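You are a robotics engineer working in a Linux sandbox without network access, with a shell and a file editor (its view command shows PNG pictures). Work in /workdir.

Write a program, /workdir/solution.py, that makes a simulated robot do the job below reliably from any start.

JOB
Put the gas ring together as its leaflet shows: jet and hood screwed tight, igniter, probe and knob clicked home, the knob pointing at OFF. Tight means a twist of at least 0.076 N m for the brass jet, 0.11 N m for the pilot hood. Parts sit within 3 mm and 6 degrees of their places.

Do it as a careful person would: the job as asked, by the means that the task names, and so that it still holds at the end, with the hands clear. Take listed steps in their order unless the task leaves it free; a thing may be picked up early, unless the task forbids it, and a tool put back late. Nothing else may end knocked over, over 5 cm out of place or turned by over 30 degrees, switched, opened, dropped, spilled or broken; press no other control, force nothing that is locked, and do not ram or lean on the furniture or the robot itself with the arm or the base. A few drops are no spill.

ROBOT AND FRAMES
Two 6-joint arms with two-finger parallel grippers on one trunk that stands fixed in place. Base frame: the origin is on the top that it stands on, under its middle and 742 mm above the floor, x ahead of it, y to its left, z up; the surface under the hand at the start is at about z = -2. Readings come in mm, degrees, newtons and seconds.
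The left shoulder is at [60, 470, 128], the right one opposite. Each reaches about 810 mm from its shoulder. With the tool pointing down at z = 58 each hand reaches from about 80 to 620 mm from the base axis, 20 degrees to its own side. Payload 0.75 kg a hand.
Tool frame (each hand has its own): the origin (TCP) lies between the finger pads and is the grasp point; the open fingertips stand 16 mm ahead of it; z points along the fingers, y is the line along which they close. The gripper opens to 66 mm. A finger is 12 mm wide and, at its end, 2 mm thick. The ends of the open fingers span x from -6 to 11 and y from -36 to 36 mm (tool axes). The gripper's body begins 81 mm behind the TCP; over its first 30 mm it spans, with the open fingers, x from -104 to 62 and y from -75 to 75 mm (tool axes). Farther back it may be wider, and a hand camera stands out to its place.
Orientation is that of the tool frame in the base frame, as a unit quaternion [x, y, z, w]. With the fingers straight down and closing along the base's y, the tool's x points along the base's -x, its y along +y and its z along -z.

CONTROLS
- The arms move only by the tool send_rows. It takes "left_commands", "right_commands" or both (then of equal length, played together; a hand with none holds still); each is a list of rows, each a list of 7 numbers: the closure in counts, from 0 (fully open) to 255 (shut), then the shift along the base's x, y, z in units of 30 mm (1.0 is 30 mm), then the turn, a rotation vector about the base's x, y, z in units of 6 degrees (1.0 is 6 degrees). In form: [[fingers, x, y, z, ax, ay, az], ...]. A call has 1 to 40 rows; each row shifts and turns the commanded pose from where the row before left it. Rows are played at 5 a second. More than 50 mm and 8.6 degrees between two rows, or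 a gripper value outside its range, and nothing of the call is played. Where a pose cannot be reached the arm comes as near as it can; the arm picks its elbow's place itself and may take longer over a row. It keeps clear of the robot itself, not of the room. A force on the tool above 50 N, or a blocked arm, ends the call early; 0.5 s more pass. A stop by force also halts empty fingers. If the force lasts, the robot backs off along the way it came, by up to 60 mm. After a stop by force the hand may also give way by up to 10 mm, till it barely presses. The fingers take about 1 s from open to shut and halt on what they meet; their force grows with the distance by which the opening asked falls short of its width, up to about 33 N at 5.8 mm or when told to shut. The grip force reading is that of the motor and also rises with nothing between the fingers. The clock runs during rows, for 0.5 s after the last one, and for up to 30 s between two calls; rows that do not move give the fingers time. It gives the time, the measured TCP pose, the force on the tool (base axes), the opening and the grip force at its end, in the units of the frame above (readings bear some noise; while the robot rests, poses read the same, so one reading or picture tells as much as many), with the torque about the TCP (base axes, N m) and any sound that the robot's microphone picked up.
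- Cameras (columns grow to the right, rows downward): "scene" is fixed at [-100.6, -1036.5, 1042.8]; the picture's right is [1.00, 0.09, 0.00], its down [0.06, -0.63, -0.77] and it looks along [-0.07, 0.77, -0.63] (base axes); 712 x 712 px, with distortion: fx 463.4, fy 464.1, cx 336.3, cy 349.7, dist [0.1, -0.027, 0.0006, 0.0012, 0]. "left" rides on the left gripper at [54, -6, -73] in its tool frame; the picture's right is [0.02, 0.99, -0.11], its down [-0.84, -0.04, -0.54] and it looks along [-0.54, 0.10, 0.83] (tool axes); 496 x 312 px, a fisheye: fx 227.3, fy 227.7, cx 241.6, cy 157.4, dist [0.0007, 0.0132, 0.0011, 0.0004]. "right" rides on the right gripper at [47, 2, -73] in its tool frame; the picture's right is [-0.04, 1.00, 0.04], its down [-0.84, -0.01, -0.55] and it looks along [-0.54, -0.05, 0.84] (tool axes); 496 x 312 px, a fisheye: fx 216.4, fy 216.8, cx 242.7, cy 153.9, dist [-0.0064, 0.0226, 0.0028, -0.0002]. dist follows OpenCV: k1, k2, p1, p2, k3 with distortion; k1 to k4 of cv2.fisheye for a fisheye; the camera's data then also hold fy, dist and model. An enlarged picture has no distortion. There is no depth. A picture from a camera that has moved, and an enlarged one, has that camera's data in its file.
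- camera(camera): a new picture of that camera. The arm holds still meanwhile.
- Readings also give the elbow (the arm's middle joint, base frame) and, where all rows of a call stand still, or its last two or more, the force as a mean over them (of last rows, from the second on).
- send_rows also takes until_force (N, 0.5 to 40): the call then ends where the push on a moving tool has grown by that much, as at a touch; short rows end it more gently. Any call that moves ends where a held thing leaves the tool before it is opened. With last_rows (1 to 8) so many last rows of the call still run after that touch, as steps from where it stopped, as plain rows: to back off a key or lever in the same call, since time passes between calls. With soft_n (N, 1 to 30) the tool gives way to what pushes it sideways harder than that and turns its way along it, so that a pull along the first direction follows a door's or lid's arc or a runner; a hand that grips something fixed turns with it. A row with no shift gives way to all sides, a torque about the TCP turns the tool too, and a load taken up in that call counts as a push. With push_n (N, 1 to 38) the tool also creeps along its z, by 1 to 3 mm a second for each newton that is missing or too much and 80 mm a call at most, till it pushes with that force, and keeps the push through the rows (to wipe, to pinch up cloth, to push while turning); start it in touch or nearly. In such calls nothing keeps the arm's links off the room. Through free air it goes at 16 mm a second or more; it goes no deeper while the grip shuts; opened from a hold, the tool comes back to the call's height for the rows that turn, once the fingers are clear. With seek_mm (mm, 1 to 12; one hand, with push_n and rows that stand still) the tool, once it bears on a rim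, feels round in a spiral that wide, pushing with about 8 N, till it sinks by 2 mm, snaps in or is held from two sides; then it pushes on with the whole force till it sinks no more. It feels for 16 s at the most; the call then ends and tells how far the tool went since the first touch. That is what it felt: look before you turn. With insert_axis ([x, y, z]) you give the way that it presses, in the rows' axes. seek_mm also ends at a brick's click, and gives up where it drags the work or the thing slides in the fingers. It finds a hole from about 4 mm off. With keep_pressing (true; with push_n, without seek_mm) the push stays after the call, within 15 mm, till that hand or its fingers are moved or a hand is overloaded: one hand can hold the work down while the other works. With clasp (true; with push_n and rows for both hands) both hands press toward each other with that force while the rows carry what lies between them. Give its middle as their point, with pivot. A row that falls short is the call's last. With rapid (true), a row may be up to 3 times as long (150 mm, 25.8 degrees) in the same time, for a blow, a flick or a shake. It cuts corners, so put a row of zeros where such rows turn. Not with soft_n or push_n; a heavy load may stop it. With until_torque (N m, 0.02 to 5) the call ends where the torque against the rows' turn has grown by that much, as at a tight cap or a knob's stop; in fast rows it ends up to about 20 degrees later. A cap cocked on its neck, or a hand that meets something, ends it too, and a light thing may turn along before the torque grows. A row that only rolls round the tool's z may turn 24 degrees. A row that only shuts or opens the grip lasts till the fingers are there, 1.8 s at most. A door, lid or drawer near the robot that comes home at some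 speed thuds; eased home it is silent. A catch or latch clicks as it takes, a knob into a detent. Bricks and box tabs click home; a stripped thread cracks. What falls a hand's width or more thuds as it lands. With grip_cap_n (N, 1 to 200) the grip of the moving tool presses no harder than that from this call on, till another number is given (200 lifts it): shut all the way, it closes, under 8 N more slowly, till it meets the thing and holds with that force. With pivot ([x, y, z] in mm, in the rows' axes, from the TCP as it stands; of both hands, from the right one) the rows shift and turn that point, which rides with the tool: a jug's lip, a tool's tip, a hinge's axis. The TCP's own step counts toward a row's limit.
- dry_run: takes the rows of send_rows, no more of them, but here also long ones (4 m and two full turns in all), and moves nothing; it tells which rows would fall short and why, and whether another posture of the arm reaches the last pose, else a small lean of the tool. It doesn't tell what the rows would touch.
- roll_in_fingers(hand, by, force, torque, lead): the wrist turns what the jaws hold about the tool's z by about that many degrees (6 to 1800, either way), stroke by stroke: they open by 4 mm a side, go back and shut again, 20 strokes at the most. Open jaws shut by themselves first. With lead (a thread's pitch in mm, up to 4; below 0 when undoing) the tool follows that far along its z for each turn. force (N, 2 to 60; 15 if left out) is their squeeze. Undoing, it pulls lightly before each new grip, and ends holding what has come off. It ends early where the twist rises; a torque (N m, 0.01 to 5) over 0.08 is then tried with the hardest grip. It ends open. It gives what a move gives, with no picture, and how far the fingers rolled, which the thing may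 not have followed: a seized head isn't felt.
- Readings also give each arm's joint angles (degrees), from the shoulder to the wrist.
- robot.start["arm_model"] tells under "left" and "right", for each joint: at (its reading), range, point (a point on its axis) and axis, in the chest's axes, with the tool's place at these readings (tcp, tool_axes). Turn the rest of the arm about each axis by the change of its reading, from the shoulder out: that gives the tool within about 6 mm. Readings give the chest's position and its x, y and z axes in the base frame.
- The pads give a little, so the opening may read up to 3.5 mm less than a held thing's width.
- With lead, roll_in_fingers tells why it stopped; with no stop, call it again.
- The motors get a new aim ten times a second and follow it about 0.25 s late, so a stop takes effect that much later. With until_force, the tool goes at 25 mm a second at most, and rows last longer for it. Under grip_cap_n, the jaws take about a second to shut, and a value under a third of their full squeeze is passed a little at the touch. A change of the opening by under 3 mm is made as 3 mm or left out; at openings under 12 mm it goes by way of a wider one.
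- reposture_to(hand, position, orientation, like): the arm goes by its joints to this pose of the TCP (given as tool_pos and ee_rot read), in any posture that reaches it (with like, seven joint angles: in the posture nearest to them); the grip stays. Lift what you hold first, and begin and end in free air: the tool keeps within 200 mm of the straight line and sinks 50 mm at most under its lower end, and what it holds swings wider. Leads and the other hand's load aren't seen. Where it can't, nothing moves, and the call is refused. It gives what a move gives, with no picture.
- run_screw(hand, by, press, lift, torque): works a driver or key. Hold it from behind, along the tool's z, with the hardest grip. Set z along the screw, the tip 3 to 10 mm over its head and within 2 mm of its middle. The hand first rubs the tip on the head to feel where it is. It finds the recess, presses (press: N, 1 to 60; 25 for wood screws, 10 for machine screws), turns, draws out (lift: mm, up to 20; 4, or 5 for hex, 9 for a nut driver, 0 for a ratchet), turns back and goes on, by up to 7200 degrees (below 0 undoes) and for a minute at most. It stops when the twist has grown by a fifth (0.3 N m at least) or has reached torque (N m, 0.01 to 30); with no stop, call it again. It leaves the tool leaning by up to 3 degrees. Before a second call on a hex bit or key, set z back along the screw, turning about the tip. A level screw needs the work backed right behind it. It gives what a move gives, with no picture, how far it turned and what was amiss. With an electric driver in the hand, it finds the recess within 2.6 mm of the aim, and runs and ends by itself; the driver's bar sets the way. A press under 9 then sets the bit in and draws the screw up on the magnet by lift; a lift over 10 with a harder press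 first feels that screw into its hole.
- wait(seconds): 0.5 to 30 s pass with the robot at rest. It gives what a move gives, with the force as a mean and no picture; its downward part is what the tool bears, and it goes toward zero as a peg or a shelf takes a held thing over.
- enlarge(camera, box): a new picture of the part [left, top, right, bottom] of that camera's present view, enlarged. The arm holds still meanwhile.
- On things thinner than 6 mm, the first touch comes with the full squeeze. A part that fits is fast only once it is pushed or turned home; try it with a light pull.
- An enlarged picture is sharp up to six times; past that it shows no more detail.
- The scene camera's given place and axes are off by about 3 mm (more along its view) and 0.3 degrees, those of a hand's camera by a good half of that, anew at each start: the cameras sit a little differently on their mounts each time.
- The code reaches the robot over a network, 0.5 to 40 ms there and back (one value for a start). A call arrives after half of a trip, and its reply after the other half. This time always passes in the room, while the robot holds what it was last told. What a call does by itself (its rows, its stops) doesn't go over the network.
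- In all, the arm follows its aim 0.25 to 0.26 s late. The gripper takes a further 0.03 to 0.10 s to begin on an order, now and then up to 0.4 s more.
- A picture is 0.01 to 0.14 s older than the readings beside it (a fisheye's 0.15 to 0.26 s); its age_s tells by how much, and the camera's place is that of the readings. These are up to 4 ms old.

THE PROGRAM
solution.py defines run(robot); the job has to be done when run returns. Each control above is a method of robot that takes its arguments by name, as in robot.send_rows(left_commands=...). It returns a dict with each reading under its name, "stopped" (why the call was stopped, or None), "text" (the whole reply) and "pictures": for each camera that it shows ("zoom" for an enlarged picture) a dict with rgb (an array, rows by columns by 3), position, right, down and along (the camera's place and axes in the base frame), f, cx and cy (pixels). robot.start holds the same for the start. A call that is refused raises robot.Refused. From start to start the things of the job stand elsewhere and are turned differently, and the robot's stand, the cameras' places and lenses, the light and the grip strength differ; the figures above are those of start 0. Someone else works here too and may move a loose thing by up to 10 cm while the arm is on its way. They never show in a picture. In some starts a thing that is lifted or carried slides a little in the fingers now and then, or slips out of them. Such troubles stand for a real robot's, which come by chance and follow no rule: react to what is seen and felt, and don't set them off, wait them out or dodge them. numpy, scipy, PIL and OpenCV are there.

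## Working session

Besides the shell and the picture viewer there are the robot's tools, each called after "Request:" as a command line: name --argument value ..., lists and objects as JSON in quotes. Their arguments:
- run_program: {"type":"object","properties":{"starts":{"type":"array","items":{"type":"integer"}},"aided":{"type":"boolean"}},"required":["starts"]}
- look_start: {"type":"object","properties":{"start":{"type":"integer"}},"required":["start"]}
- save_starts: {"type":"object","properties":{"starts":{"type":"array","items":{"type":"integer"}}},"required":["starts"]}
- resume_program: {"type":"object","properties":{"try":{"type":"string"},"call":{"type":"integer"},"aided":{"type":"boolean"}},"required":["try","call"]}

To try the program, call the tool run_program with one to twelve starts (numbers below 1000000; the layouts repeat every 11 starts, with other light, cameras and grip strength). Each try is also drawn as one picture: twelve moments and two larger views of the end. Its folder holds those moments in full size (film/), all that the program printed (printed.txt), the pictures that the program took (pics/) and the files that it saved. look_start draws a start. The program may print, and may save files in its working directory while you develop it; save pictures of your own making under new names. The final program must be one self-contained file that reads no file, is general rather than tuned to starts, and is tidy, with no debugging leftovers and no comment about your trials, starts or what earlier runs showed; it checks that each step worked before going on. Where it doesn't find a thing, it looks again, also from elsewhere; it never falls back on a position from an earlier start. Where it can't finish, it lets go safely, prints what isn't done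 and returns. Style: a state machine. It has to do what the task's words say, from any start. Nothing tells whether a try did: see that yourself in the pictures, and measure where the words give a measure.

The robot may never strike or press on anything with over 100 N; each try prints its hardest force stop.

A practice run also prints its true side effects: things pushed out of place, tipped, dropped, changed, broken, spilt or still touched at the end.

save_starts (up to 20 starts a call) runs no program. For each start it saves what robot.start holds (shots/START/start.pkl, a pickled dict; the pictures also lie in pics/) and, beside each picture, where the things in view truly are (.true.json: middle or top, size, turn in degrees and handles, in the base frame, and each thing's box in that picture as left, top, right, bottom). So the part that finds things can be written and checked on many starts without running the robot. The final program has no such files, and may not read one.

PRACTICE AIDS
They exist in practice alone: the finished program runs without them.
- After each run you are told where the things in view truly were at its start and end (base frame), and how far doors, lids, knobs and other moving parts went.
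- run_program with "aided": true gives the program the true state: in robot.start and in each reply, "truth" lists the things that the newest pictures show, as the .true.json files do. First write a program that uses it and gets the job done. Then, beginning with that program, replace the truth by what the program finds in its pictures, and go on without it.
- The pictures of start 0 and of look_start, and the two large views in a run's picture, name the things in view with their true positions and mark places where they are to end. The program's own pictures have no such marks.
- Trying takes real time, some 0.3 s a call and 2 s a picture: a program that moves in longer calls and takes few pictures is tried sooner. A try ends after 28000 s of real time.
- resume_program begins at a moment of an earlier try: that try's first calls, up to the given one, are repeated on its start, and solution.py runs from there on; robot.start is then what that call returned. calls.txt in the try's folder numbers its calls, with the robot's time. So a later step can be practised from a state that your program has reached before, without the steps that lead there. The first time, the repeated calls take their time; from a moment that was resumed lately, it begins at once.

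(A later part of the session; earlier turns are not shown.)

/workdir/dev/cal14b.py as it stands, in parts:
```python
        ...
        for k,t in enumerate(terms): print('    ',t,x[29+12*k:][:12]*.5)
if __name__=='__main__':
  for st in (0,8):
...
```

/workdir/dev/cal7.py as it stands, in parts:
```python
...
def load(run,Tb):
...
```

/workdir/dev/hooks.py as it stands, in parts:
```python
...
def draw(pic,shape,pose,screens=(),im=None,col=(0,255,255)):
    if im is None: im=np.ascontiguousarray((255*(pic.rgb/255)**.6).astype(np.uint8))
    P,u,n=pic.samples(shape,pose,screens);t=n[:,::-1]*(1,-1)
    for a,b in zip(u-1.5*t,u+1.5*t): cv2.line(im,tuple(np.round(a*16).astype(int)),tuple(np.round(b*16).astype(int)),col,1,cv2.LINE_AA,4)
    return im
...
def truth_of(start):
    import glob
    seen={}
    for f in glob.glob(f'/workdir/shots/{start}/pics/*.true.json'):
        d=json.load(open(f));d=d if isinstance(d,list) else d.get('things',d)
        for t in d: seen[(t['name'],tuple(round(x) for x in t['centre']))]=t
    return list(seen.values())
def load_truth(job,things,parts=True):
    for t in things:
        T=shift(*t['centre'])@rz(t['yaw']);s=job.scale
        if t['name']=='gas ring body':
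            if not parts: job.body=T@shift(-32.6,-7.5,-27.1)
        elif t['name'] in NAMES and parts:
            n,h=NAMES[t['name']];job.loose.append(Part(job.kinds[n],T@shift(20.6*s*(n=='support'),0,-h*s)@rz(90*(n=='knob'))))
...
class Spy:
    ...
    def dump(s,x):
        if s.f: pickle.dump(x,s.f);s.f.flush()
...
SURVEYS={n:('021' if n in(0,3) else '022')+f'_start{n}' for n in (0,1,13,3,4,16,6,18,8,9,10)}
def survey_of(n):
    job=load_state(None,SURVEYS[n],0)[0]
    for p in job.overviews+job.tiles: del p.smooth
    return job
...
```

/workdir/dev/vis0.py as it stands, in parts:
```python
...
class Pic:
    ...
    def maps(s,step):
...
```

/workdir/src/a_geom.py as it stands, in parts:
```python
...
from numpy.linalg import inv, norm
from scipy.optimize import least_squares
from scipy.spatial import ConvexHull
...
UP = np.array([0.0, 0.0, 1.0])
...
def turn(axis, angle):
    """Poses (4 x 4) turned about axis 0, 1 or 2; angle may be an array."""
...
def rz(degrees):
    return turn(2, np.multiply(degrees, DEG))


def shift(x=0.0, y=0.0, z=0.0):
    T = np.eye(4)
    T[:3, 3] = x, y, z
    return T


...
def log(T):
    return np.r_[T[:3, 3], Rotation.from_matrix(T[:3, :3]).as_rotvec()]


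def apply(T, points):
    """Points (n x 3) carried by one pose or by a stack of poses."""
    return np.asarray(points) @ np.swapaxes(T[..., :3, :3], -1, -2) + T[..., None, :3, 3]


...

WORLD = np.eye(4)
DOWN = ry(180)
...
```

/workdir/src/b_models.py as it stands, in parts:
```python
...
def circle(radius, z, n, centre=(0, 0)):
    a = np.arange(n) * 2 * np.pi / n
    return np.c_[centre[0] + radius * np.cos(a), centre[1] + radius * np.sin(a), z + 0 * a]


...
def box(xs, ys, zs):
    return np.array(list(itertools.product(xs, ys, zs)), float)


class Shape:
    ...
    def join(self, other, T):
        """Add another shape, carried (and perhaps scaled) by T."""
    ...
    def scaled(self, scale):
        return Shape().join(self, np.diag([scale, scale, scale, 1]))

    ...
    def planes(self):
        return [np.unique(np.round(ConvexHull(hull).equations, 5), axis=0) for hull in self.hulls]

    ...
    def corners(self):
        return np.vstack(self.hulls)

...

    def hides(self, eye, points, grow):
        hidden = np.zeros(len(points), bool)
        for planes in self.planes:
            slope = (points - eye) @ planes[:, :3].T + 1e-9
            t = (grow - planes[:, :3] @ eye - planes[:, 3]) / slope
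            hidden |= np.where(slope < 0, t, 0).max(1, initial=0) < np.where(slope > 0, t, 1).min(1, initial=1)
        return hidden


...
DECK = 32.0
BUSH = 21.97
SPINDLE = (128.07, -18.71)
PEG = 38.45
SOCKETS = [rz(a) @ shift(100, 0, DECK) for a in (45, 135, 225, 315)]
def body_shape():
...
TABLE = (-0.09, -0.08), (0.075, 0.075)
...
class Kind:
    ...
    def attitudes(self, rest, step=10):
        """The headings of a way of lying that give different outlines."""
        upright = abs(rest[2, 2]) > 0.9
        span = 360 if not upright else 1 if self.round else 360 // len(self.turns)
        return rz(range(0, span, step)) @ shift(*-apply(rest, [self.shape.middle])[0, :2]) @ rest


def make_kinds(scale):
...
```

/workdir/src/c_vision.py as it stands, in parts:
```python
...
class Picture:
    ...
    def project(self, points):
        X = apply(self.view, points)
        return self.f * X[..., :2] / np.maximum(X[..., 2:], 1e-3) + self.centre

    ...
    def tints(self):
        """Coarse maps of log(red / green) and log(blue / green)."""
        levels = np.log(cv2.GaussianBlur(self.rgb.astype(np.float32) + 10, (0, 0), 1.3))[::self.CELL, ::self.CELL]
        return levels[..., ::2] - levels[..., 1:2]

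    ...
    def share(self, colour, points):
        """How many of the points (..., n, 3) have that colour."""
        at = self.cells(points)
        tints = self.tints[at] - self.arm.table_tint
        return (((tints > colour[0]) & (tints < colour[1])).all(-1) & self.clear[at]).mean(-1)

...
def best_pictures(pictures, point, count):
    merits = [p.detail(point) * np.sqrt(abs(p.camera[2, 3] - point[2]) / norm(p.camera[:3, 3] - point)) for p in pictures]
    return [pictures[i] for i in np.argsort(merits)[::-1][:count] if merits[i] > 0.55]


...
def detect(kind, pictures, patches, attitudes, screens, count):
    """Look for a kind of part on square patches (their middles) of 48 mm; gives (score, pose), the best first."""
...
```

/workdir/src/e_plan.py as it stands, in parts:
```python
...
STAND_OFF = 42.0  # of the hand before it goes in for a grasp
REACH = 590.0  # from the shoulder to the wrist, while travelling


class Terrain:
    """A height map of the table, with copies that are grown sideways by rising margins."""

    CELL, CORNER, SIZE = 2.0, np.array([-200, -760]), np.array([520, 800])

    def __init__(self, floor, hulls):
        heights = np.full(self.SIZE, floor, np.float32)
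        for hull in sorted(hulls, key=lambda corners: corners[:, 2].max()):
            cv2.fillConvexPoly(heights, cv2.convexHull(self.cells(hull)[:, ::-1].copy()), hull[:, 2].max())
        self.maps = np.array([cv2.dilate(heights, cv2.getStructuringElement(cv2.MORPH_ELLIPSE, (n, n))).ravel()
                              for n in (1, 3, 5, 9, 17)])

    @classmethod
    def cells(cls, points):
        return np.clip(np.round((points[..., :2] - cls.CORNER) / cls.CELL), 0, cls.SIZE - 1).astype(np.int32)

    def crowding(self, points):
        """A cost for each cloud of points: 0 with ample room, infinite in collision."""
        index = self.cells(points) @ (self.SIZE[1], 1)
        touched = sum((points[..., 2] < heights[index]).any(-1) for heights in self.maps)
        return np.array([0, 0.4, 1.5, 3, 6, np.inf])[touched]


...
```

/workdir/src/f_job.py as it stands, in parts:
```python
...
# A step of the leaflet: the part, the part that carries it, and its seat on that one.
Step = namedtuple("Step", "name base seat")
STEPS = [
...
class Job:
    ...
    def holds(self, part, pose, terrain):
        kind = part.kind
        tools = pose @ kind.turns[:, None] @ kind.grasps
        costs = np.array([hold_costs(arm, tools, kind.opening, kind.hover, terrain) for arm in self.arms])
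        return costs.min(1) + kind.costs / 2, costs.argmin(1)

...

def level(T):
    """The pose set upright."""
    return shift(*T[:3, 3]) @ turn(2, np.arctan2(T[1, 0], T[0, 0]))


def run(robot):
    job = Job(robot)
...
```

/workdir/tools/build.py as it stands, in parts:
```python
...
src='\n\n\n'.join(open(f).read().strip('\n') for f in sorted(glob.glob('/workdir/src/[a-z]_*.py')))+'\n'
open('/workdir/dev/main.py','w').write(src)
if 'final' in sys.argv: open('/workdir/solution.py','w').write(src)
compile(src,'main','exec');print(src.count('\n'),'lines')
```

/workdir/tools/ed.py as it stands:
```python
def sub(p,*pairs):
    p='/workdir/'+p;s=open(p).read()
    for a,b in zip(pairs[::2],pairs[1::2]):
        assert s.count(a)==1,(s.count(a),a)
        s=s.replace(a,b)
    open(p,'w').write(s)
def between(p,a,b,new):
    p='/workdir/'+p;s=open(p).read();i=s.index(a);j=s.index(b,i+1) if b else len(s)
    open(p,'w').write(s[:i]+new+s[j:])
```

```bash
cd /workdir && mv src/f_job.py dev/old_job.py && cat > src/f_scene.py <<'E'
# --------------------------------------------------------------- the scene

# A step of the leaflet: the part, the part that carries it, and its seat on that one.
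Step = namedtuple("Step", "name base seat")
STEPS = [
    Step("jet", "body", shift(z=DECK + 14.78)),
    Step("igniter", "body", shift(-BUSH, -BUSH, DECK + 7.6)),
    Step("probe", "body", shift(BUSH, -BUSH, DECK + 7.6)),
    Step("collar", "body", shift(z=DECK + 5.7)),
    Step("dish", "body", shift(z=DECK)),
    Step("cross", "collar", shift(z=31.4)),
    *[Step("head", "cross", shift(*peg)) for peg in circle(PEG, 16.74, 4)],
    Step("hood", "cross", shift(z=36.3)),
    *[Step("support", "body", socket) for socket in SOCKETS],
    Step("knob", "body", shift(*SPINDLE, DECK + 3.64) @ rz(90)),
]
LARGEST_FIRST = ("dish", "cross", "support", "collar", "knob", "probe", "igniter", "head", "hood", "jet")
RACKED = {"support": 7.3, "igniter": 8.8, "probe": 8.8}  # how high their feet stand in the rack
FOUND = 0.45  # the least score of a part that counts as seen


def post(centre, radius, height):
    return np.vstack([circle(radius, 0, 16, centre), circle(radius, height, 16, centre)])


# The robot's own camera mast, shoulders and foot plates.
FIXTURES = [post((0, 0), 24, 900), post((0, 0), 46, 40),
            *[post((60, y), 72, 170) for y in (-470, 470)],
            *[box((-200, 165), (y - 108, y + 108), (0, 20)) for y in (-470, 470)]]


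class Part:
    """A loose part: where it lies, and what has gone wrong with it."""

    def __init__(self, kind, pose):
        self.kind, self.pose = kind, pose
        self.penalties = np.zeros((2, len(kind.grasps)))

    @property
    def middle(self):
        return apply(self.pose, [self.kind.shape.middle])[0]


class Scene:
    """The body, the parts that are mounted on it, the loose parts and a chart of all else."""

    def __init__(self):
        self.body = None
        self.mounted = {}  # index of a step: pose of its part on the body
        self.loose = []
        self.chart = Terrain.uncharted()
        self.set_scale(1.0)

    def set_scale(self, scale):
        self.scale, self.kinds, self.body_shape = scale, make_kinds(scale), body_shape().scaled(scale)
        self.rebuild()

    def rebuild(self):
        self.assembly = self.body_shape.scaled(1)
        for i, pose in self.mounted.items():
            self.assembly.join(self.kinds[STEPS[i].name].shape, pose)

    def mount(self, i, pose):
        self.mounted[i] = inv(self.body) @ pose
        self.rebuild()

    @property
    def table(self):
        return self.body[2, 3]

    @property
    def todo(self):
        return [i for i in range(len(STEPS)) if i not in self.mounted]

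    def base_of(self, i):
        return next((k for k in self.mounted if STEPS[k].name == STEPS[i].base), None)

    def seat_of(self, i):
        seat = STEPS[i].seat.copy()
        seat[:3, 3] *= self.scale
        return self.body @ level(self.mounted.get(self.base_of(i), WORLD)) @ seat

    def parts(self, name):
        return [part for part in self.loose if part.kind.name == name]

    def lacking(self, name):
        return sum(STEPS[i].name == name for i in self.todo) - len(self.parts(name))

    def screens(self, without=None):
        return [(self.assembly, self.body)] + [(p.kind.shape, p.pose) for p in self.loose if p is not without]

    def hulls(self, without=None):
        return [apply(pose, hull) for shape, pose in self.screens(without) for hull in shape.hulls]

    def terrain(self, without=None):
        return Terrain(self.chart, FIXTURES + (self.hulls(without) if self.body is not None else []))

    def find(self, name, pictures, patches, rest, height):
        """Add the lacking parts of one name that lie in one way at one height."""
        kind = self.kinds[name]
        if self.lacking(name) <= 0:
            return
        for score, pose in detect(kind, pictures, patches + height * UP, kind.attitudes(rest), self.screens(), self.lacking(name)):
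            core = apply(pose, kind.core)
            taken = any(shape.holds(apply(inv(T), core), 2).any() for shape, T in self.screens())
            if not taken: print("   found", name, round(score, 2), log(pose)[[0, 1, 2, 5]], "OK" if score > FOUND and self.lacking(name) > 0 else "") if score > .3 else 0  #DBG
            if score > FOUND and not taken and self.lacking(name) > 0:
                self.loose.append(Part(kind, pose))

    def take_stock(self, pictures, names=LARGEST_FIRST):
        """Look for the parts that are not accounted for: first as they usually lie, then in any way."""
        patches = box(range(12, 700, 48), range(-420, 720, 48), (self.table,))
        grid = box(range(-30, 31, 4), range(-30, 31, 4), (0,))
        patches = np.array([patch for patch in patches if any(
            p.share(TABLE, patch + grid) < 0.985 and p.bare(patch + grid) > 0.1
            for p in best_pictures(pictures, patch, 2))]).reshape(-1, 3)
        for name in names:
            self.find(name, pictures, patches, WORLD, RACKED.get(name, 0) * self.scale)
        near_body = patches[self.body_shape.holds(apply(inv(self.body), patches), 24)]
        for where, height in ((patches, 0), (patches, 7.3), (near_body, DECK), (near_body, DECK + 7)):
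            for name in names:
                for rest in self.kinds[name].rests:
                    self.find(name, pictures, where, rest, height * self.scale)

    def draw_chart(self, pictures):
        racked = [part.pose[:3, 3] + circle(45, 0, 12) for part in self.loose if part.kind.name in RACKED]
        self.chart = Terrain.carve(pictures, self.table, self.hulls(), racked)
E
cat > /tmp/e1.py <<'E'
import sys; sys.path.insert(0,'/workdir/tools')
from ed import *
sub('src/a_geom.py','''WORLD = np.eye(4)''','''def level(T):
    """The pose set upright."""
    return shift(*T[:3, 3]) @ turn(2, np.arctan2(T[1, 0], T[0, 0]))


WORLD = np.eye(4)''',
'from scipy.optimize','from scipy import ndimage\nfrom scipy.optimize')
sub('src/b_models.py','''    def hides(self, eye''','''    def holds(self, points, grow):
        return np.any([(points @ planes[:, :3].T + planes[:, 3] < grow).all(1) for planes in self.planes], axis=0)

    def hides(self, eye''')
between('src/e_plan.py','    def __init__(self, floor, hulls):','    def crowding','''    def __init__(self, chart, hulls):
        heights = np.maximum(chart, self.paint(hulls))
        self.maps = np.array([cv2.dilate(heights, disc(radius)).ravel() for radius in (0, 1, 2, 4, 8)])

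    @classmethod
    def cells(cls, points):
        return np.clip(np.round((points[..., :2] - cls.CORNER) / cls.CELL), 0, cls.SIZE - 1).astype(np.int32)

    @classmethod
    def places(cls):
        return np.dstack([*(np.indices(cls.SIZE) * cls.CELL + cls.CORNER[:, None, None]), np.zeros(cls.SIZE)])

    @classmethod
    def paint(cls, hulls):
        heights = np.full(cls.SIZE, -99, np.float32)
        for hull in sorted(hulls, key=lambda corners: corners[:, 2].max()):
            cv2.fillConvexPoly(heights, cv2.convexHull(cls.cells(hull)[:, ::-1].copy()), hull[:, 2].max())
        return heights

    @classmethod
    def uncharted(cls):
        """What is allowed for before the table has been looked at."""
        return np.clip(LEAFLET_SLOPE * (cls.places()[..., 0] - 490), 100, 260).astype(np.float32)

    @classmethod
    def carve(cls, pictures, table, known, racked):
        """Chart the things that have no model: wherever a picture shows bare table, the line of sight is free."""
        places = cls.places()
        heights = np.full(cls.SIZE, 110, np.float32)
        for z in (0, 12, 25, 40, 60, 85):
            unsure = heights > z
            free = sum(p.share(TABLE, places[unsure, None] + (table + z) * UP) for p in pictures)
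            heights[unsure] = np.where(free > (z > 0), z, heights[unsure])
        heights = cv2.medianBlur(heights, 5)
        x, bare = places[..., 0], heights == 0
        near, far = np.where(bare, x, 999).min(0), np.where(bare, x, 0).max(0)
        wall = np.percentile(far[bare.any(0)], 85)
        far = ndimage.minimum_filter1d(ndimage.median_filter(np.where(far > 440, far, wall), 61), 25)
        heights[(x < near) | (cv2.dilate(cls.paint(known), disc(5)) > table)] = 0
        if racked:
            rack = cls.paint([np.vstack(racked)]) > table
            heights[rack] = np.minimum(heights[rack], 20)
        heights = np.minimum(heights, 4 * cls.CELL * cv2.distanceTransform((heights > 0).astype(np.uint8), cv2.DIST_L2, 5))
        heights = cv2.morphologyEx(heights, cv2.MORPH_OPEN, disc(5))
        beyond = np.where(far < wall - 90, np.minimum(LEAFLET_SLOPE * (x - far), 260), 900)
        return table + np.where(x > wall + 30, 900, np.where(x > far, beyond, heights)).astype(np.float32)

''')
sub('src/e_plan.py','''class Terrain:''','''LEAFLET_SLOPE = 1.75  # it leans back on a stand at the table's far side


def disc(radius):
    return cv2.getStructuringElement(cv2.MORPH_ELLIPSE, (2 * radius + 1,) * 2)


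class Terrain:''','''travelling


LEAFLET''','''travelling
LEAFLET''')
sub('tools/build.py',"if 'final' in sys.argv: open('/workdir/solution.py','w').write(src)","if 'final' in sys.argv:\n    src=''.join(l for l in src.splitlines(True) if '#DBG' not in l);open('/workdir/solution.py','w').write(src)")
E
python3 /tmp/e1.py; cd dev; cat > t.py <<'E'
from hooks import *
for n in SURVEYS:
    job=survey_of(n)
    for arm in job.arms:
        C=np.vstack([p.tints[p.clear] for p in job.overviews if p.arm is arm]);arm.table_tint=np.median(C[C[:,0]<-.1],0)
    pickle.dump((job.arms,job.overviews,job.tiles,job.body,job.scale),open(f'/workdir/runs/sv{n}.pkl','wb'))
E
python3 t.py; cd ..; python3 tools/build.py; cd dev; cat > det.py <<'E'
from hooks import *
def chart_pic(sc):
    h=sc.terrain().maps[0].reshape(Terrain.SIZE)-sc.table
    return cv2.applyColorMap(np.clip(np.sqrt(np.maximum(h,0))*15,0,255).astype(np.uint8),cv2.COLORMAP_TURBO)[:60:-1,:130:-1,::-1]
if __name__=='__main__':
  ims=[]
  for n in map(int,sys.argv[1:]):
    arms,ov,tiles,body,scale=pickle.load(open(f'/workdir/runs/sv{n}.pkl','rb'))
    sc=Scene();sc.body=body;sc.set_scale(scale);load_truth(sc,truth_of(n));true=sc.loose;sc.loose=[];t=time.time()
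    import io,contextlib
    o=io.StringIO()
    with contextlib.redirect_stdout(o): sc.take_stock(tiles)
    t1=time.time();out=[]
    for l in o.getvalue().splitlines():
        w=l.replace('[',' ').replace(']',' ').split();xy=np.array(w[3:5],float)
        e=min([norm(p.pose[:2,3]-xy) for p in true if p.kind.name==w[1]],default=-1)
        out.append((w[1][:3]+' %d/%.0f' if w[-1]=='OK' else '(%d/%.0f)')%(float(w[2])*100,e))
    sc.draw_chart(ov+tiles);print(n,*out,'%.0fs %.0fs'%(t1-t,time.time()-t1),flush=True);ims.append(chart_pic(sc))
    pickle.dump([(p.kind.name,p.pose) for p in sc.loose],open(f'/workdir/runs/loose{n}.pkl','wb'))
  grid(ims,3,'../pics/d%s.png'%sys.argv[1])
E
export OMP_NUM_THREADS=1; (python3 det.py 0 1 13 3 4 16 > /tmp/a.txt 2>&1 &  python3 det.py 6 18 8 9 10 > /tmp/b.txt 2>&1; wait); cat /tmp/a.txt /tmp/b.txt
```

```text
1155 lines
0 dis 72/3 cro 65/5 (32/284) sup 76/5 sup 74/7 sup 73/5 sup 61/183 (59/196) (51/7) (51/7) (46/275) (41/19) (40/6) (39/279) (37/193) (33/269) (32/19) (32/199) (32/372) (30/193) col 73/4 (37/388) (35/388) (35/366) (34/331) (32/330) (31/302) (31/654) (30/654) (30/904) kno 80/-1 (33/-1) pro 72/6 (31/197) (30/168) ign 73/5 (43/680) (42/318) (39/403) (39/456) (38/308) (37/401) (36/575) (36/568) (36/549) (34/522) (33/564) (32/550) hea 73/4 hea 73/5 hea 71/5 hea 67/6 (41/159) (38/154) (37/55) (37/56) (36/231) (34/192) (33/192) (33/103) (33/105) (32/251) (32/94) (31/341) (30/260) hoo 72/4 (48/142) (47/142) (36/186) (36/186) (35/187) (35/284) (34/271) (34/235) (31/621) (31/238) (31/247) (31/151) (31/151) jet 76/5 67s 11s
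1 dis 56/8 (30/581) cro 67/11 (34/534) (34/519) (30/324) sup 74/7 sup 64/9 sup 64/6 sup 51/331 (47/438) (45/427) (43/205) (43/430) (40/332) (40/192) (36/433) (35/239) (35/443) (32/210) (32/258) (31/248) (31/241) col 72/11 (42/579) (40/611) (38/619) (36/466) (36/528) (36/579) (35/1048) (33/235) (33/430) (33/365) (31/440) (31/435) (31/315) kno 81/-1 (33/-1) pro 70/3 (32/503) (30/219) ign 68/3 (53/443) (44/482) (44/334) (44/477) (42/284) (41/334) (40/315) (39/433) (39/435) (38/473) (37/497) (32/434) (31/260) hea 74/7 hea 73/9 hea 72/7 hea 72/3 (46/252) (44/252) (42/263) (41/268) (41/111) (41/238) (41/250) (41/291) (40/111) (39/261) (39/285) (39/342) (38/112) (35/334) (35/333) (31/262) (31/50) (30/291) hoo 74/8 (49/173) (47/298) (47/171) (43/428) (39/310) (38/305) (38/305) (37/297) (35/339) (35/379) (35/307) (35/307) (30/493) jet 72/2 (31/358) (31/357) (30/433) (30/432) 64s 11s
13 dis 68/4 cro 57/3 sup 70/5 sup 69/5 sup 69/2 sup 65/467 (61/3) (61/3) (60/477) (55/506) (49/471) (49/472) (45/612) (44/639) (42/487) (41/475) (40/828) (36/805) (36/668) (36/709) (33/668) col 74/2 (37/514) (37/388) (37/388) (36/549) (34/486) (33/472) (33/353) (30/760) kno 61/-1 pro 71/3 (30/218) ign 65/3 (37/336) (37/531) (33/477) (32/358) (31/303) (31/505) (31/746) hea 64/3 hea 62/3 hea 59/3 hea 56/3 (36/112) (34/156) (34/156) (34/238) (32/131) (31/230) (31/126) (30/341) (30/237) hoo 64/1 (38/563) (37/563) (36/563) (34/584) (34/545) (34/584) (33/538) (33/617) (33/617) (33/550) (31/521) (31/521) jet 71/3 (31/336) 63s 11s
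3 dis 64/8 cro 65/8 (33/233) (30/166) (30/605) sup 64/5 sup 59/4 sup 57/4 sup 51/445 (44/180) (40/732) (40/674) (38/176) (38/659) (36/736) (36/580) (35/180) (34/169) (33/637) (33/715) (31/169) (31/315) (30/720) col 75/7 (43/238) (38/239) (36/317) (34/851) (33/518) (31/743) (31/510) (30/940) (30/794) kno 81/-1 (33/-1) (32/-1) pro 72/5 (33/260) (33/738) ign 64/4 (46/512) (45/513) (43/489) (40/210) (39/414) (37/488) (36/491) (36/508) (36/413) (35/457) hea 72/6 hea 71/7 hea 70/4 hea 68/5 (42/85) (40/285) (39/280) (36/144) (36/144) (35/82) (34/150) (34/97) (32/145) (32/310) (31/88) hoo 70/7 (53/236) (47/236) (46/452) (38/446) (36/208) (35/236) (34/229) (32/630) (31/214) jet 76/4 (31/323) 62s 11s
4 dis 59/6 cro 59/6 sup 70/2 sup 68/1 sup 67/2 sup 63/3 (45/495) (44/146) (37/228) (33/231) (33/148) (32/203) (31/486) (31/494) (31/496) col 69/7 (34/672) (33/257) (33/202) (31/904) (31/202) (31/672) (31/284) kno 80/-1 pro 72/2 (32/229) (31/196) (30/220) ign 68/2 (38/437) (37/553) (36/547) (36/144) (34/492) (34/536) (33/549) hea 68/5 hea 66/3 hea 65/5 hea 60/5 (38/263) (35/132) (32/212) (32/145) (31/79) (31/145) (30/78) (30/225) hoo 71/5 (38/226) (37/228) (36/98) (35/235) (34/257) (34/235) (34/101) (34/235) (34/101) (32/181) (30/162) (30/265) jet 71/3 66s 11s
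16 dis 61/6 (31/433) cro 64/11 (36/210) (33/200) (33/442) (33/186) (32/431) (32/418) (31/486) (31/455) sup 73/456 sup 73/8 sup 66/7 sup 47/117 (46/161) (44/136) (40/757) (37/639) col 74/8 (51/177) (49/178) (45/205) (41/439) (39/441) (37/288) (34/449) (34/449) (30/305) kno 80/-1 (35/-1) (31/-1) (30/-1) pro 74/7 (31/735) ign 69/6 (52/477) (51/477) (50/452) (43/424) (43/437) (42/437) (42/418) (41/315) (32/699) hea 72/7 hea 70/8 hea 68/5 hea 67/2 (54/94) (44/248) (43/252) (41/198) (41/92) (40/93) (38/168) (35/82) (34/193) (33/165) (32/161) (31/228) (31/186) (30/146) hoo 62/2 (45/504) (45/504) (43/519) (42/558) (41/527) (40/559) (37/532) (36/500) (34/484) (33/461) (32/469) (30/724) (30/494) jet 74/2 (43/260) (43/390) (43/390) (43/260) (32/421) (31/317) (30/314) 59s 11s
6 dis 67/4 cro 63/6 sup 76/6 sup 74/6 sup 73/5 sup 68/5 (59/129) (56/133) (45/129) (44/176) (44/175) (41/486) (39/488) (38/489) (33/489) col 71/5 (33/473) (32/471) (32/787) (32/208) (32/211) (31/183) (30/184) kno 80/-1 (30/-1) pro 75/6 (33/666) (33/657) (31/257) ign 69/6 (40/301) (39/516) (37/151) (32/575) (31/576) (31/73) hea 69/6 hea 66/7 hea 60/6 (41/4) (41/4) (32/335) (32/333) (32/110) (32/112) (31/56) (31/315) (30/111) (30/110) (30/56) hoo 66/5 (42/378) (41/378) (37/564) (37/160) (36/492) (32/563) (31/399) (31/678) (30/370) jet 73/3 (39/261) (38/259) (41/4) (41/4) (32/110) (32/112) (31/56) (31/315) (30/111) (30/110) (30/56) (41/322) (40/570) (39/365) (38/335) (38/361) (38/104) (38/367) (37/343) (36/333) (36/350) (31/348) (30/344) hea 46/5 (35/108) (34/107) (34/108) (33/107) (33/83) (32/354) (32/61) (32/85) (31/85) 74s 11s
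18 dis 67/4 cro 65/4 (34/423) (33/427) (33/463) (32/608) (32/421) (30/434) sup 77/46 sup 61/814 sup 61/3 sup 53/2 (46/164) (40/652) (39/594) (36/636) (32/517) col 74/4 (41/364) (41/340) (40/364) (40/456) (40/342) (39/342) (36/368) (36/588) (35/588) (35/528) (34/450) (33/414) (33/413) (32/646) kno 80/-1 (34/-1) (32/-1) pro 72/3 (36/783) (34/178) (34/903) (34/840) (33/207) (33/296) (32/774) (31/765) ign 65/3 (43/174) (42/593) (37/457) (37/295) (37/474) (35/203) (35/649) (34/209) hea 68/3 hea 67/3 hea 65/3 hea 64/2 (40/128) (40/112) (39/141) (39/176) (38/112) (36/183) (36/184) (35/153) (35/180) (34/123) (34/130) (31/344) hoo 46/198 (43/263) (42/263) (40/172) (39/216) (38/342) (38/414) (37/425) (37/401) (36/162) (34/218) (31/395) jet 78/3 (60/207) (39/257) (39/257) (37/405) (32/776) (30/416) 61s 11s
8 dis 76/3 cro 63/5 sup 74/2 sup 73/3 sup 72/3 sup 72/3 (44/144) (44/506) (43/774) (42/134) (42/521) (34/503) (34/187) (31/731) (30/150) col 68/6 (36/99) (36/483) (35/261) (32/482) (32/196) (32/260) (31/196) (30/352) kno 80/-1 pro 75/3 (34/192) (32/797) (32/182) (31/200) (31/200) ign 70/3 (49/227) (42/446) (41/436) (40/337) (38/336) (38/204) (37/205) (36/552) (35/536) (32/567) (31/567) (31/508) (30/554) hea 75/1 hea 71/6 hea 69/4 hea 68/5 (40/222) (35/186) (34/190) (34/239) (32/132) (32/224) (31/151) hoo 70/3 (36/418) (36/418) (36/417) (35/335) (33/313) (33/334) (32/153) (32/195) (32/337) (31/381) (31/319) (30/188) jet 79/2 64s 11s
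9 dis 78/5 cro 66/5 (34/447) (33/450) (32/428) (31/447) (31/450) (31/433) (30/438) sup 75/2 sup 73/2 sup 73/1 sup 59/450 (57/453) (56/476) (53/454) (46/463) (42/463) (42/476) (42/476) (41/460) (39/458) (38/784) (38/353) (37/459) (36/22) (36/123) (33/712) col 50/5 (46/514) (45/514) (38/485) (37/535) (37/535) (34/539) (34/512) (33/536) (33/523) (32/469) (31/595) (31/522) kno 63/-1 (32/-1) (32/-1) pro 75/2 (32/257) (30/238) ign 68/2 (46/235) (43/474) (42/261) (42/474) (41/248) (39/168) (39/533) (38/292) (34/382) (33/447) (33/381) (33/383) hea 75/3 hea 74/5 hea 73/3 hea 71/4 (43/288) (40/212) (38/218) (36/305) (36/216) (36/305) (36/217) (36/218) (36/257) (35/218) (34/113) (34/175) (32/295) (31/203) (31/173) (31/316) (30/317) hoo 67/4 (46/249) (43/157) (42/197) (42/197) (40/224) (39/158) (39/215) (38/250) (37/216) (37/253) (36/238) (36/238) (32/234) (32/240) jet 76/2 (31/483) 66s 11s
10 dis 72/2 cro 62/3 (34/449) (34/451) (31/448) (31/436) (30/477) sup 73/8 sup 72/7 sup 61/8 (43/472) (42/248) (38/471) (37/243) (36/18) (33/241) (32/20) (31/141) (31/481) col 70/4 (39/615) (33/611) (33/582) (32/574) (32/575) (32/637) (31/637) (31/399) (30/889) (30/415) kno 81/-1 pro 75/7 (31/252) (31/248) (31/250) (31/250) (31/242) ign 69/8 (42/358) (38/429) (37/289) (37/429) (37/291) (33/431) (33/461) (33/431) (32/606) (32/436) hea 71/5 hea 71/4 hea 69/5 hea 64/5 (41/83) (40/85) (38/214) (37/83) (37/191) (37/214) (36/75) (34/531) (34/531) (32/178) (32/169) (32/194) (31/192) (31/192) (31/89) (31/89) hoo 67/8 (42/561) (42/382) (38/561) (37/383) (37/713) (36/713) (35/463) (34/470) (33/426) (31/397) (30/700) jet 64/5 (45/300) (44/300) sup 56/194 (51/4) (40/469) (37/20) (35/470) (33/261) (33/238) (31/244) (31/19) (31/481) 83s 11s
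```

View /workdir/pics/d0.png

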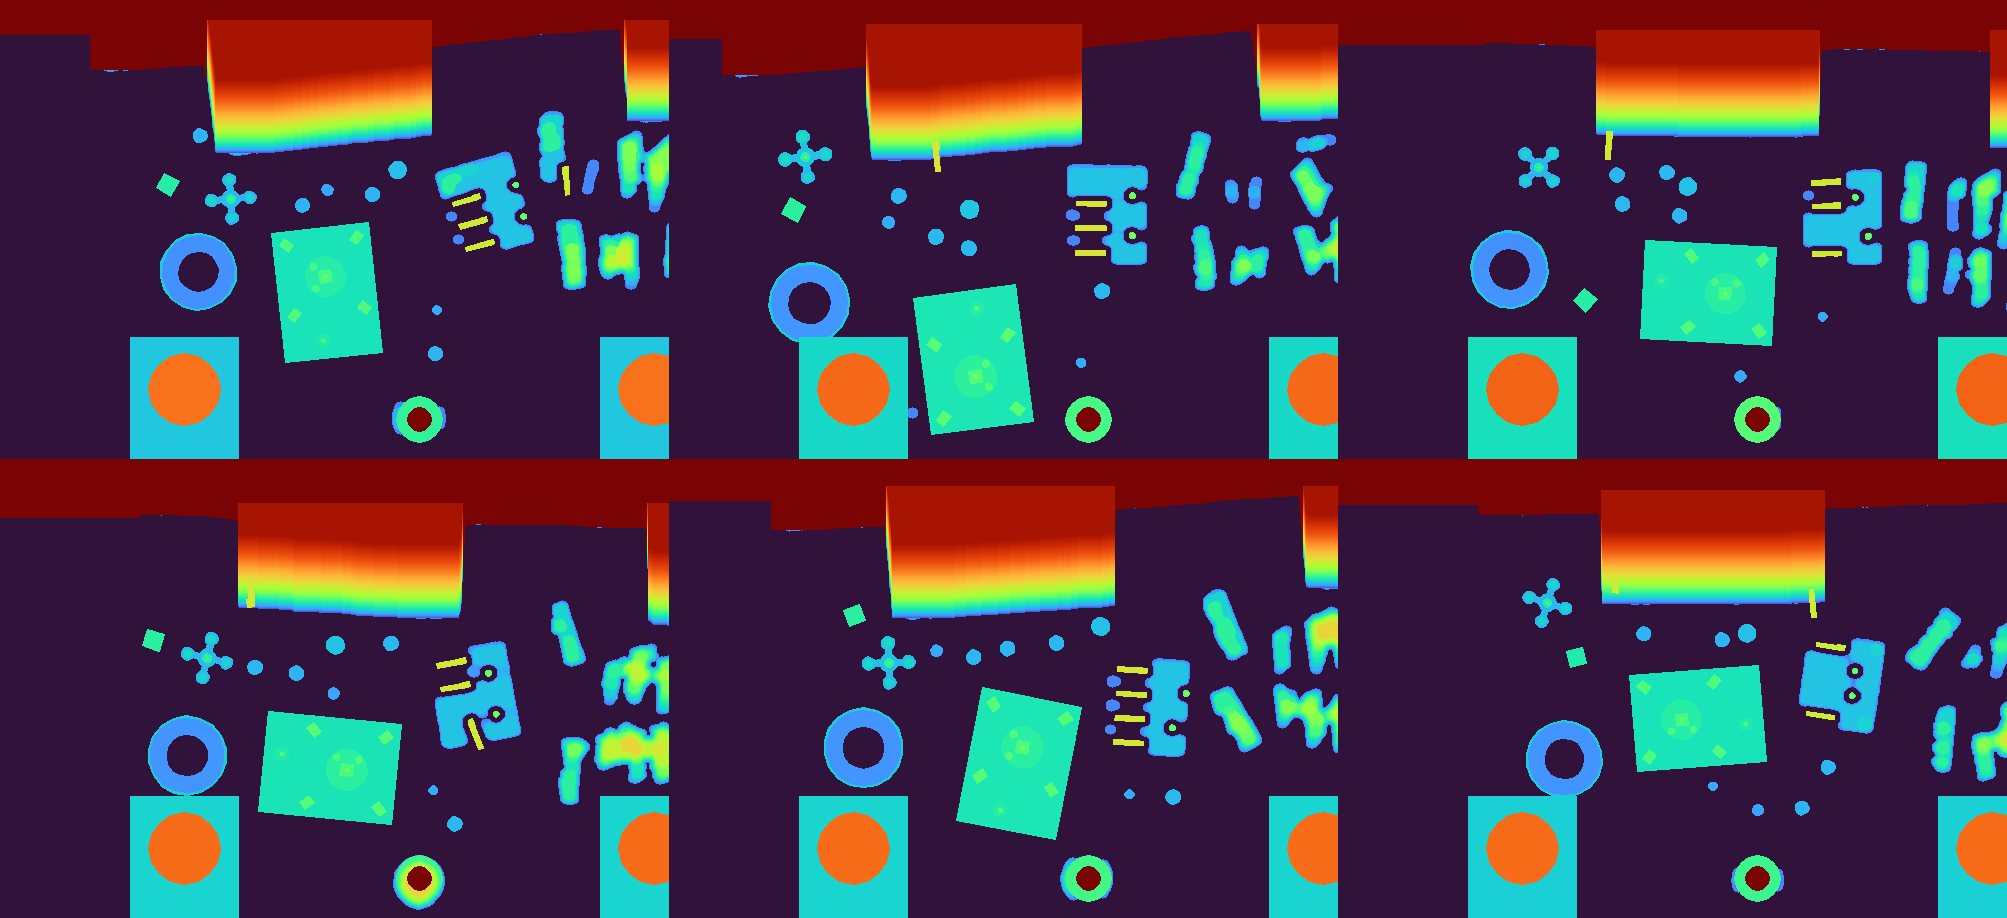

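```bash
cd /workdir/dev && cat > t.py <<'E'
from hooks import *
B={};ims=[]
for n in SURVEYS:
    arms,ov,tiles,body,scale=pickle.load(open(f'/workdir/runs/sv{n}.pkl','rb'))
    sc=Scene();sc.body=body;sc.set_scale(scale);load_truth(sc,truth_of(n));true=sc.loose
    L=lambda p:np.log(cv2.GaussianBlur(p.rgb.astype(np.float32)+10,(0,0),1.3))[::3,::3,1]
    for a in arms: a.l=np.median(np.hstack([L(p)[p.clear&(abs(p.tints-a.table_tint).max(-1)<.06)] for p in ov if p.arm is a]))
    B.setdefault('table',[]).extend(np.hstack([L(p)[p.clear&(abs(p.tints-p.arm.table_tint).max(-1)<.06)][::50]-p.arm.l for p in tiles]))
    for name,T in pickle.load(open(f'/workdir/runs/loose{n}.pkl','rb')):
        k=sc.kinds[name];m=apply(T,[k.shape.middle])[0];e=min([norm((p.pose-T)[:3,3]) for p in true if p.kind is k],default=-1)
        for p in best_pictures(tiles,m,2):
            B.setdefault(name+'X'*int(e>14),[]).extend(L(p)[p.cells(apply(T,k.core))]-p.arm.l)
            if e>14:
                im=draw(p,k.shape,T);u=p.project([m])[0];z=120/max(40,(k.shape.radius+15)*p.f/norm(m-p.camera[:3,3]))
                im=cv2.warpAffine(im,np.array([[z,0,120-z*u[0]],[0,z,120-z*u[1]]]),(240,240));cv2.putText(im,'%d %s (%d,%d)'%(n,name[:4],*m[:2]),(2,14),0,.5,(255,255,0),1);ims.append(im)
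for k,v in B.items(): print(k,np.percentile(v,[2,10,50,90,98]))
grid(ims,8)
E
python3 t.py
```

```text
table [-0.52 -0.25 -0.    0.18  0.27]
dish [-1.86 -1.46 -0.46 -0.01  0.58]
cross [-0.56 -0.42 -0.09  0.2   0.37]
support [-1.38 -1.22 -0.74 -0.33 -0.06]
supportX [-0.33 -0.15  0.29  0.56  0.66]
collar [-1.67 -1.14 -0.53  0.21  0.54]
knob [-1.32 -1.17 -0.6   0.06  0.47]
probe [-1.06 -0.92 -0.66 -0.23 -0.05]
igniter [0.07 0.22 0.48 0.68 0.8 ]
head [-0.68 -0.35 -0.05  0.22  0.44]
hood [-0.18  0.08  0.45  0.82  0.9 ]
jet [-0.41 -0.13  0.39  0.82  0.89]
headX [-0.98 -0.95 -0.33 -0.15 -0.15]
hoodX [-1.24 -1.2  -1.09 -0.72 -0.57]
```

View /workdir/pics/m.png

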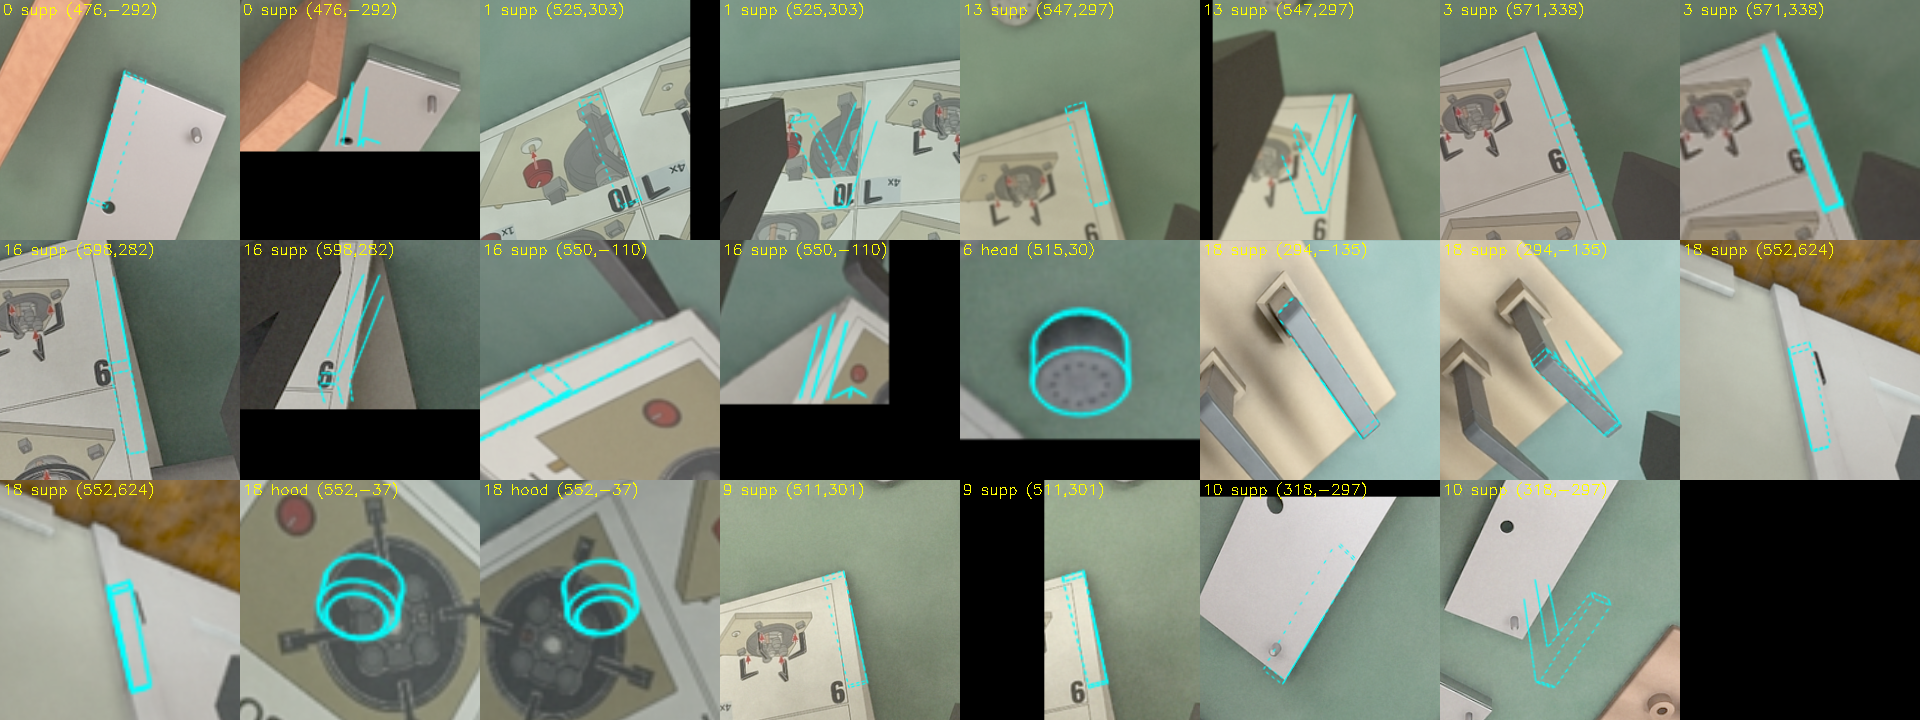

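```bash
cd /workdir && grep -h "roll_in_fingers\]" runs/020_start0/log.txt runs/017_start0/log.txt | cut -c1-420 | tail -3; grep -h -E "held|entry|down|unloaded" runs/020_start0/log.txt | cut -c1-130 | sed -n '1,60p' | awk 'NR%2==1' | head -30; python3 - <<'E'
import pickle
d=pickle.load(open('/workdir/shots/0/start.pkl','rb'));print(d['arm_model']['left']['range'])
E
```

```text
      [85 roll_in_fingers] ['fingers rolled: 176.0', 'strokes: 4', 'stopped: the twist at the wrist rose to the torque asked for']
      [83 roll_in_fingers] ['fingers rolled: 481.0', 'strokes: 6']
      [84 roll_in_fingers] ['fingers rolled: 623.0', 'strokes: 6', 'stopped: the twist at the wrist rose to the torque asked for']
   unloaded [ 0.3  -0.7   1.86] [ 1.7 -2.3  0.4]
#6   held 0.6 10.0 [ 0.16  0.02 -0.27  0.2  -0.15 -0.  ]
   down 0.5 [0.54 1.35 0.45] [ 1.5  7.9 11.7] []
#10   held 0.64 10.0 [-0.15 -0.01  0.42  0.19  0.5   0.  ]
   down 4.6 [0.05 0.53 4.55] [ 0.2  1.8 12.2] []
#16   held 0.68 10.0 [-0.31 -0.1   0.05  0.31  0.    0.01]
   entry [-1.02 -0.34  2.5 ] [ 0.04 -0.    0.16] [ 1.2 -1.4  3.1]
#20   held 0.71 10.2 [-0.25  0.1   0.32  0.69  0.14 -0.01]
   entry [ 0.1  -0.06  4.9 ] [-0.16  0.01 -0.22] [-1.4  0.7  3.5]
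   unloaded [-0.78 -0.16 -1.02] [ 1.4 -1.6  5.1]
#28   held 0.74 32.4 [-0.   -0.03  0.01 -0.03  0.04 -0.05]
   down 10.0 [ 0.27 -0.19  9.95] [ 1.9 -2.5  9.7] []
   entry [0.13 0.53 9.38] [-0.06  0.13 -0.22] [ 0.6 -2.   4.3]
   unloaded [-0.61  0.82  0.28] [-5.4  6.8 -1.4]
#37   held 0.81 2.1 [-0.06  0.19  0.33  0.93 -0.97 -0.02]
   down -0.1 [-0.7   0.01 -0.14] [ 0.4 -1.2 12. ] []
#43   held 0.66 16.1 [-0.05  0.02 -0.08 -0.33 -0.18 -0.29]
   entry [-0.13 -0.29  9.36] [ 0.04 -0.14  0.3 ] [ 1.1 -0.9  2.5]
   unloaded [-0.87  0.55  3.28] [-1.2  5.6  3.3]
#53   held 0.4 25.8 [-1.53  0.2   1.05 -0.19 -3.69 -0.01]
   down -0.8 [-1.32 -0.39 -0.83] [ 1.2 -0.3 10.3] []
#61   held 0.48 26.6 [-0.05  0.1   0.1  -0.   -0.46 -0.02]
   entry [ 0.37 -0.36  8.01] [-0.16 -0.26  0.03] [ 1.1 -1.3  4.5]
   unloaded [-2.2   0.57 -3.68] [0.6 0.9 2.9]
#71   held 0.47 25.9 [-0.28  0.05  0.26 -0.27 -1.33 -0.  ]
   down 1.7 [0.04 0.87 1.66] [ 0.1 -0.6 10.1] []
[[-175.0, 175.0], [-104.0, 70.0], [0.0, 0.0], [2.0, 178.0], [-175.0, 175.0], [-105.0, 126.0], [-175.0, 175.0]]
```

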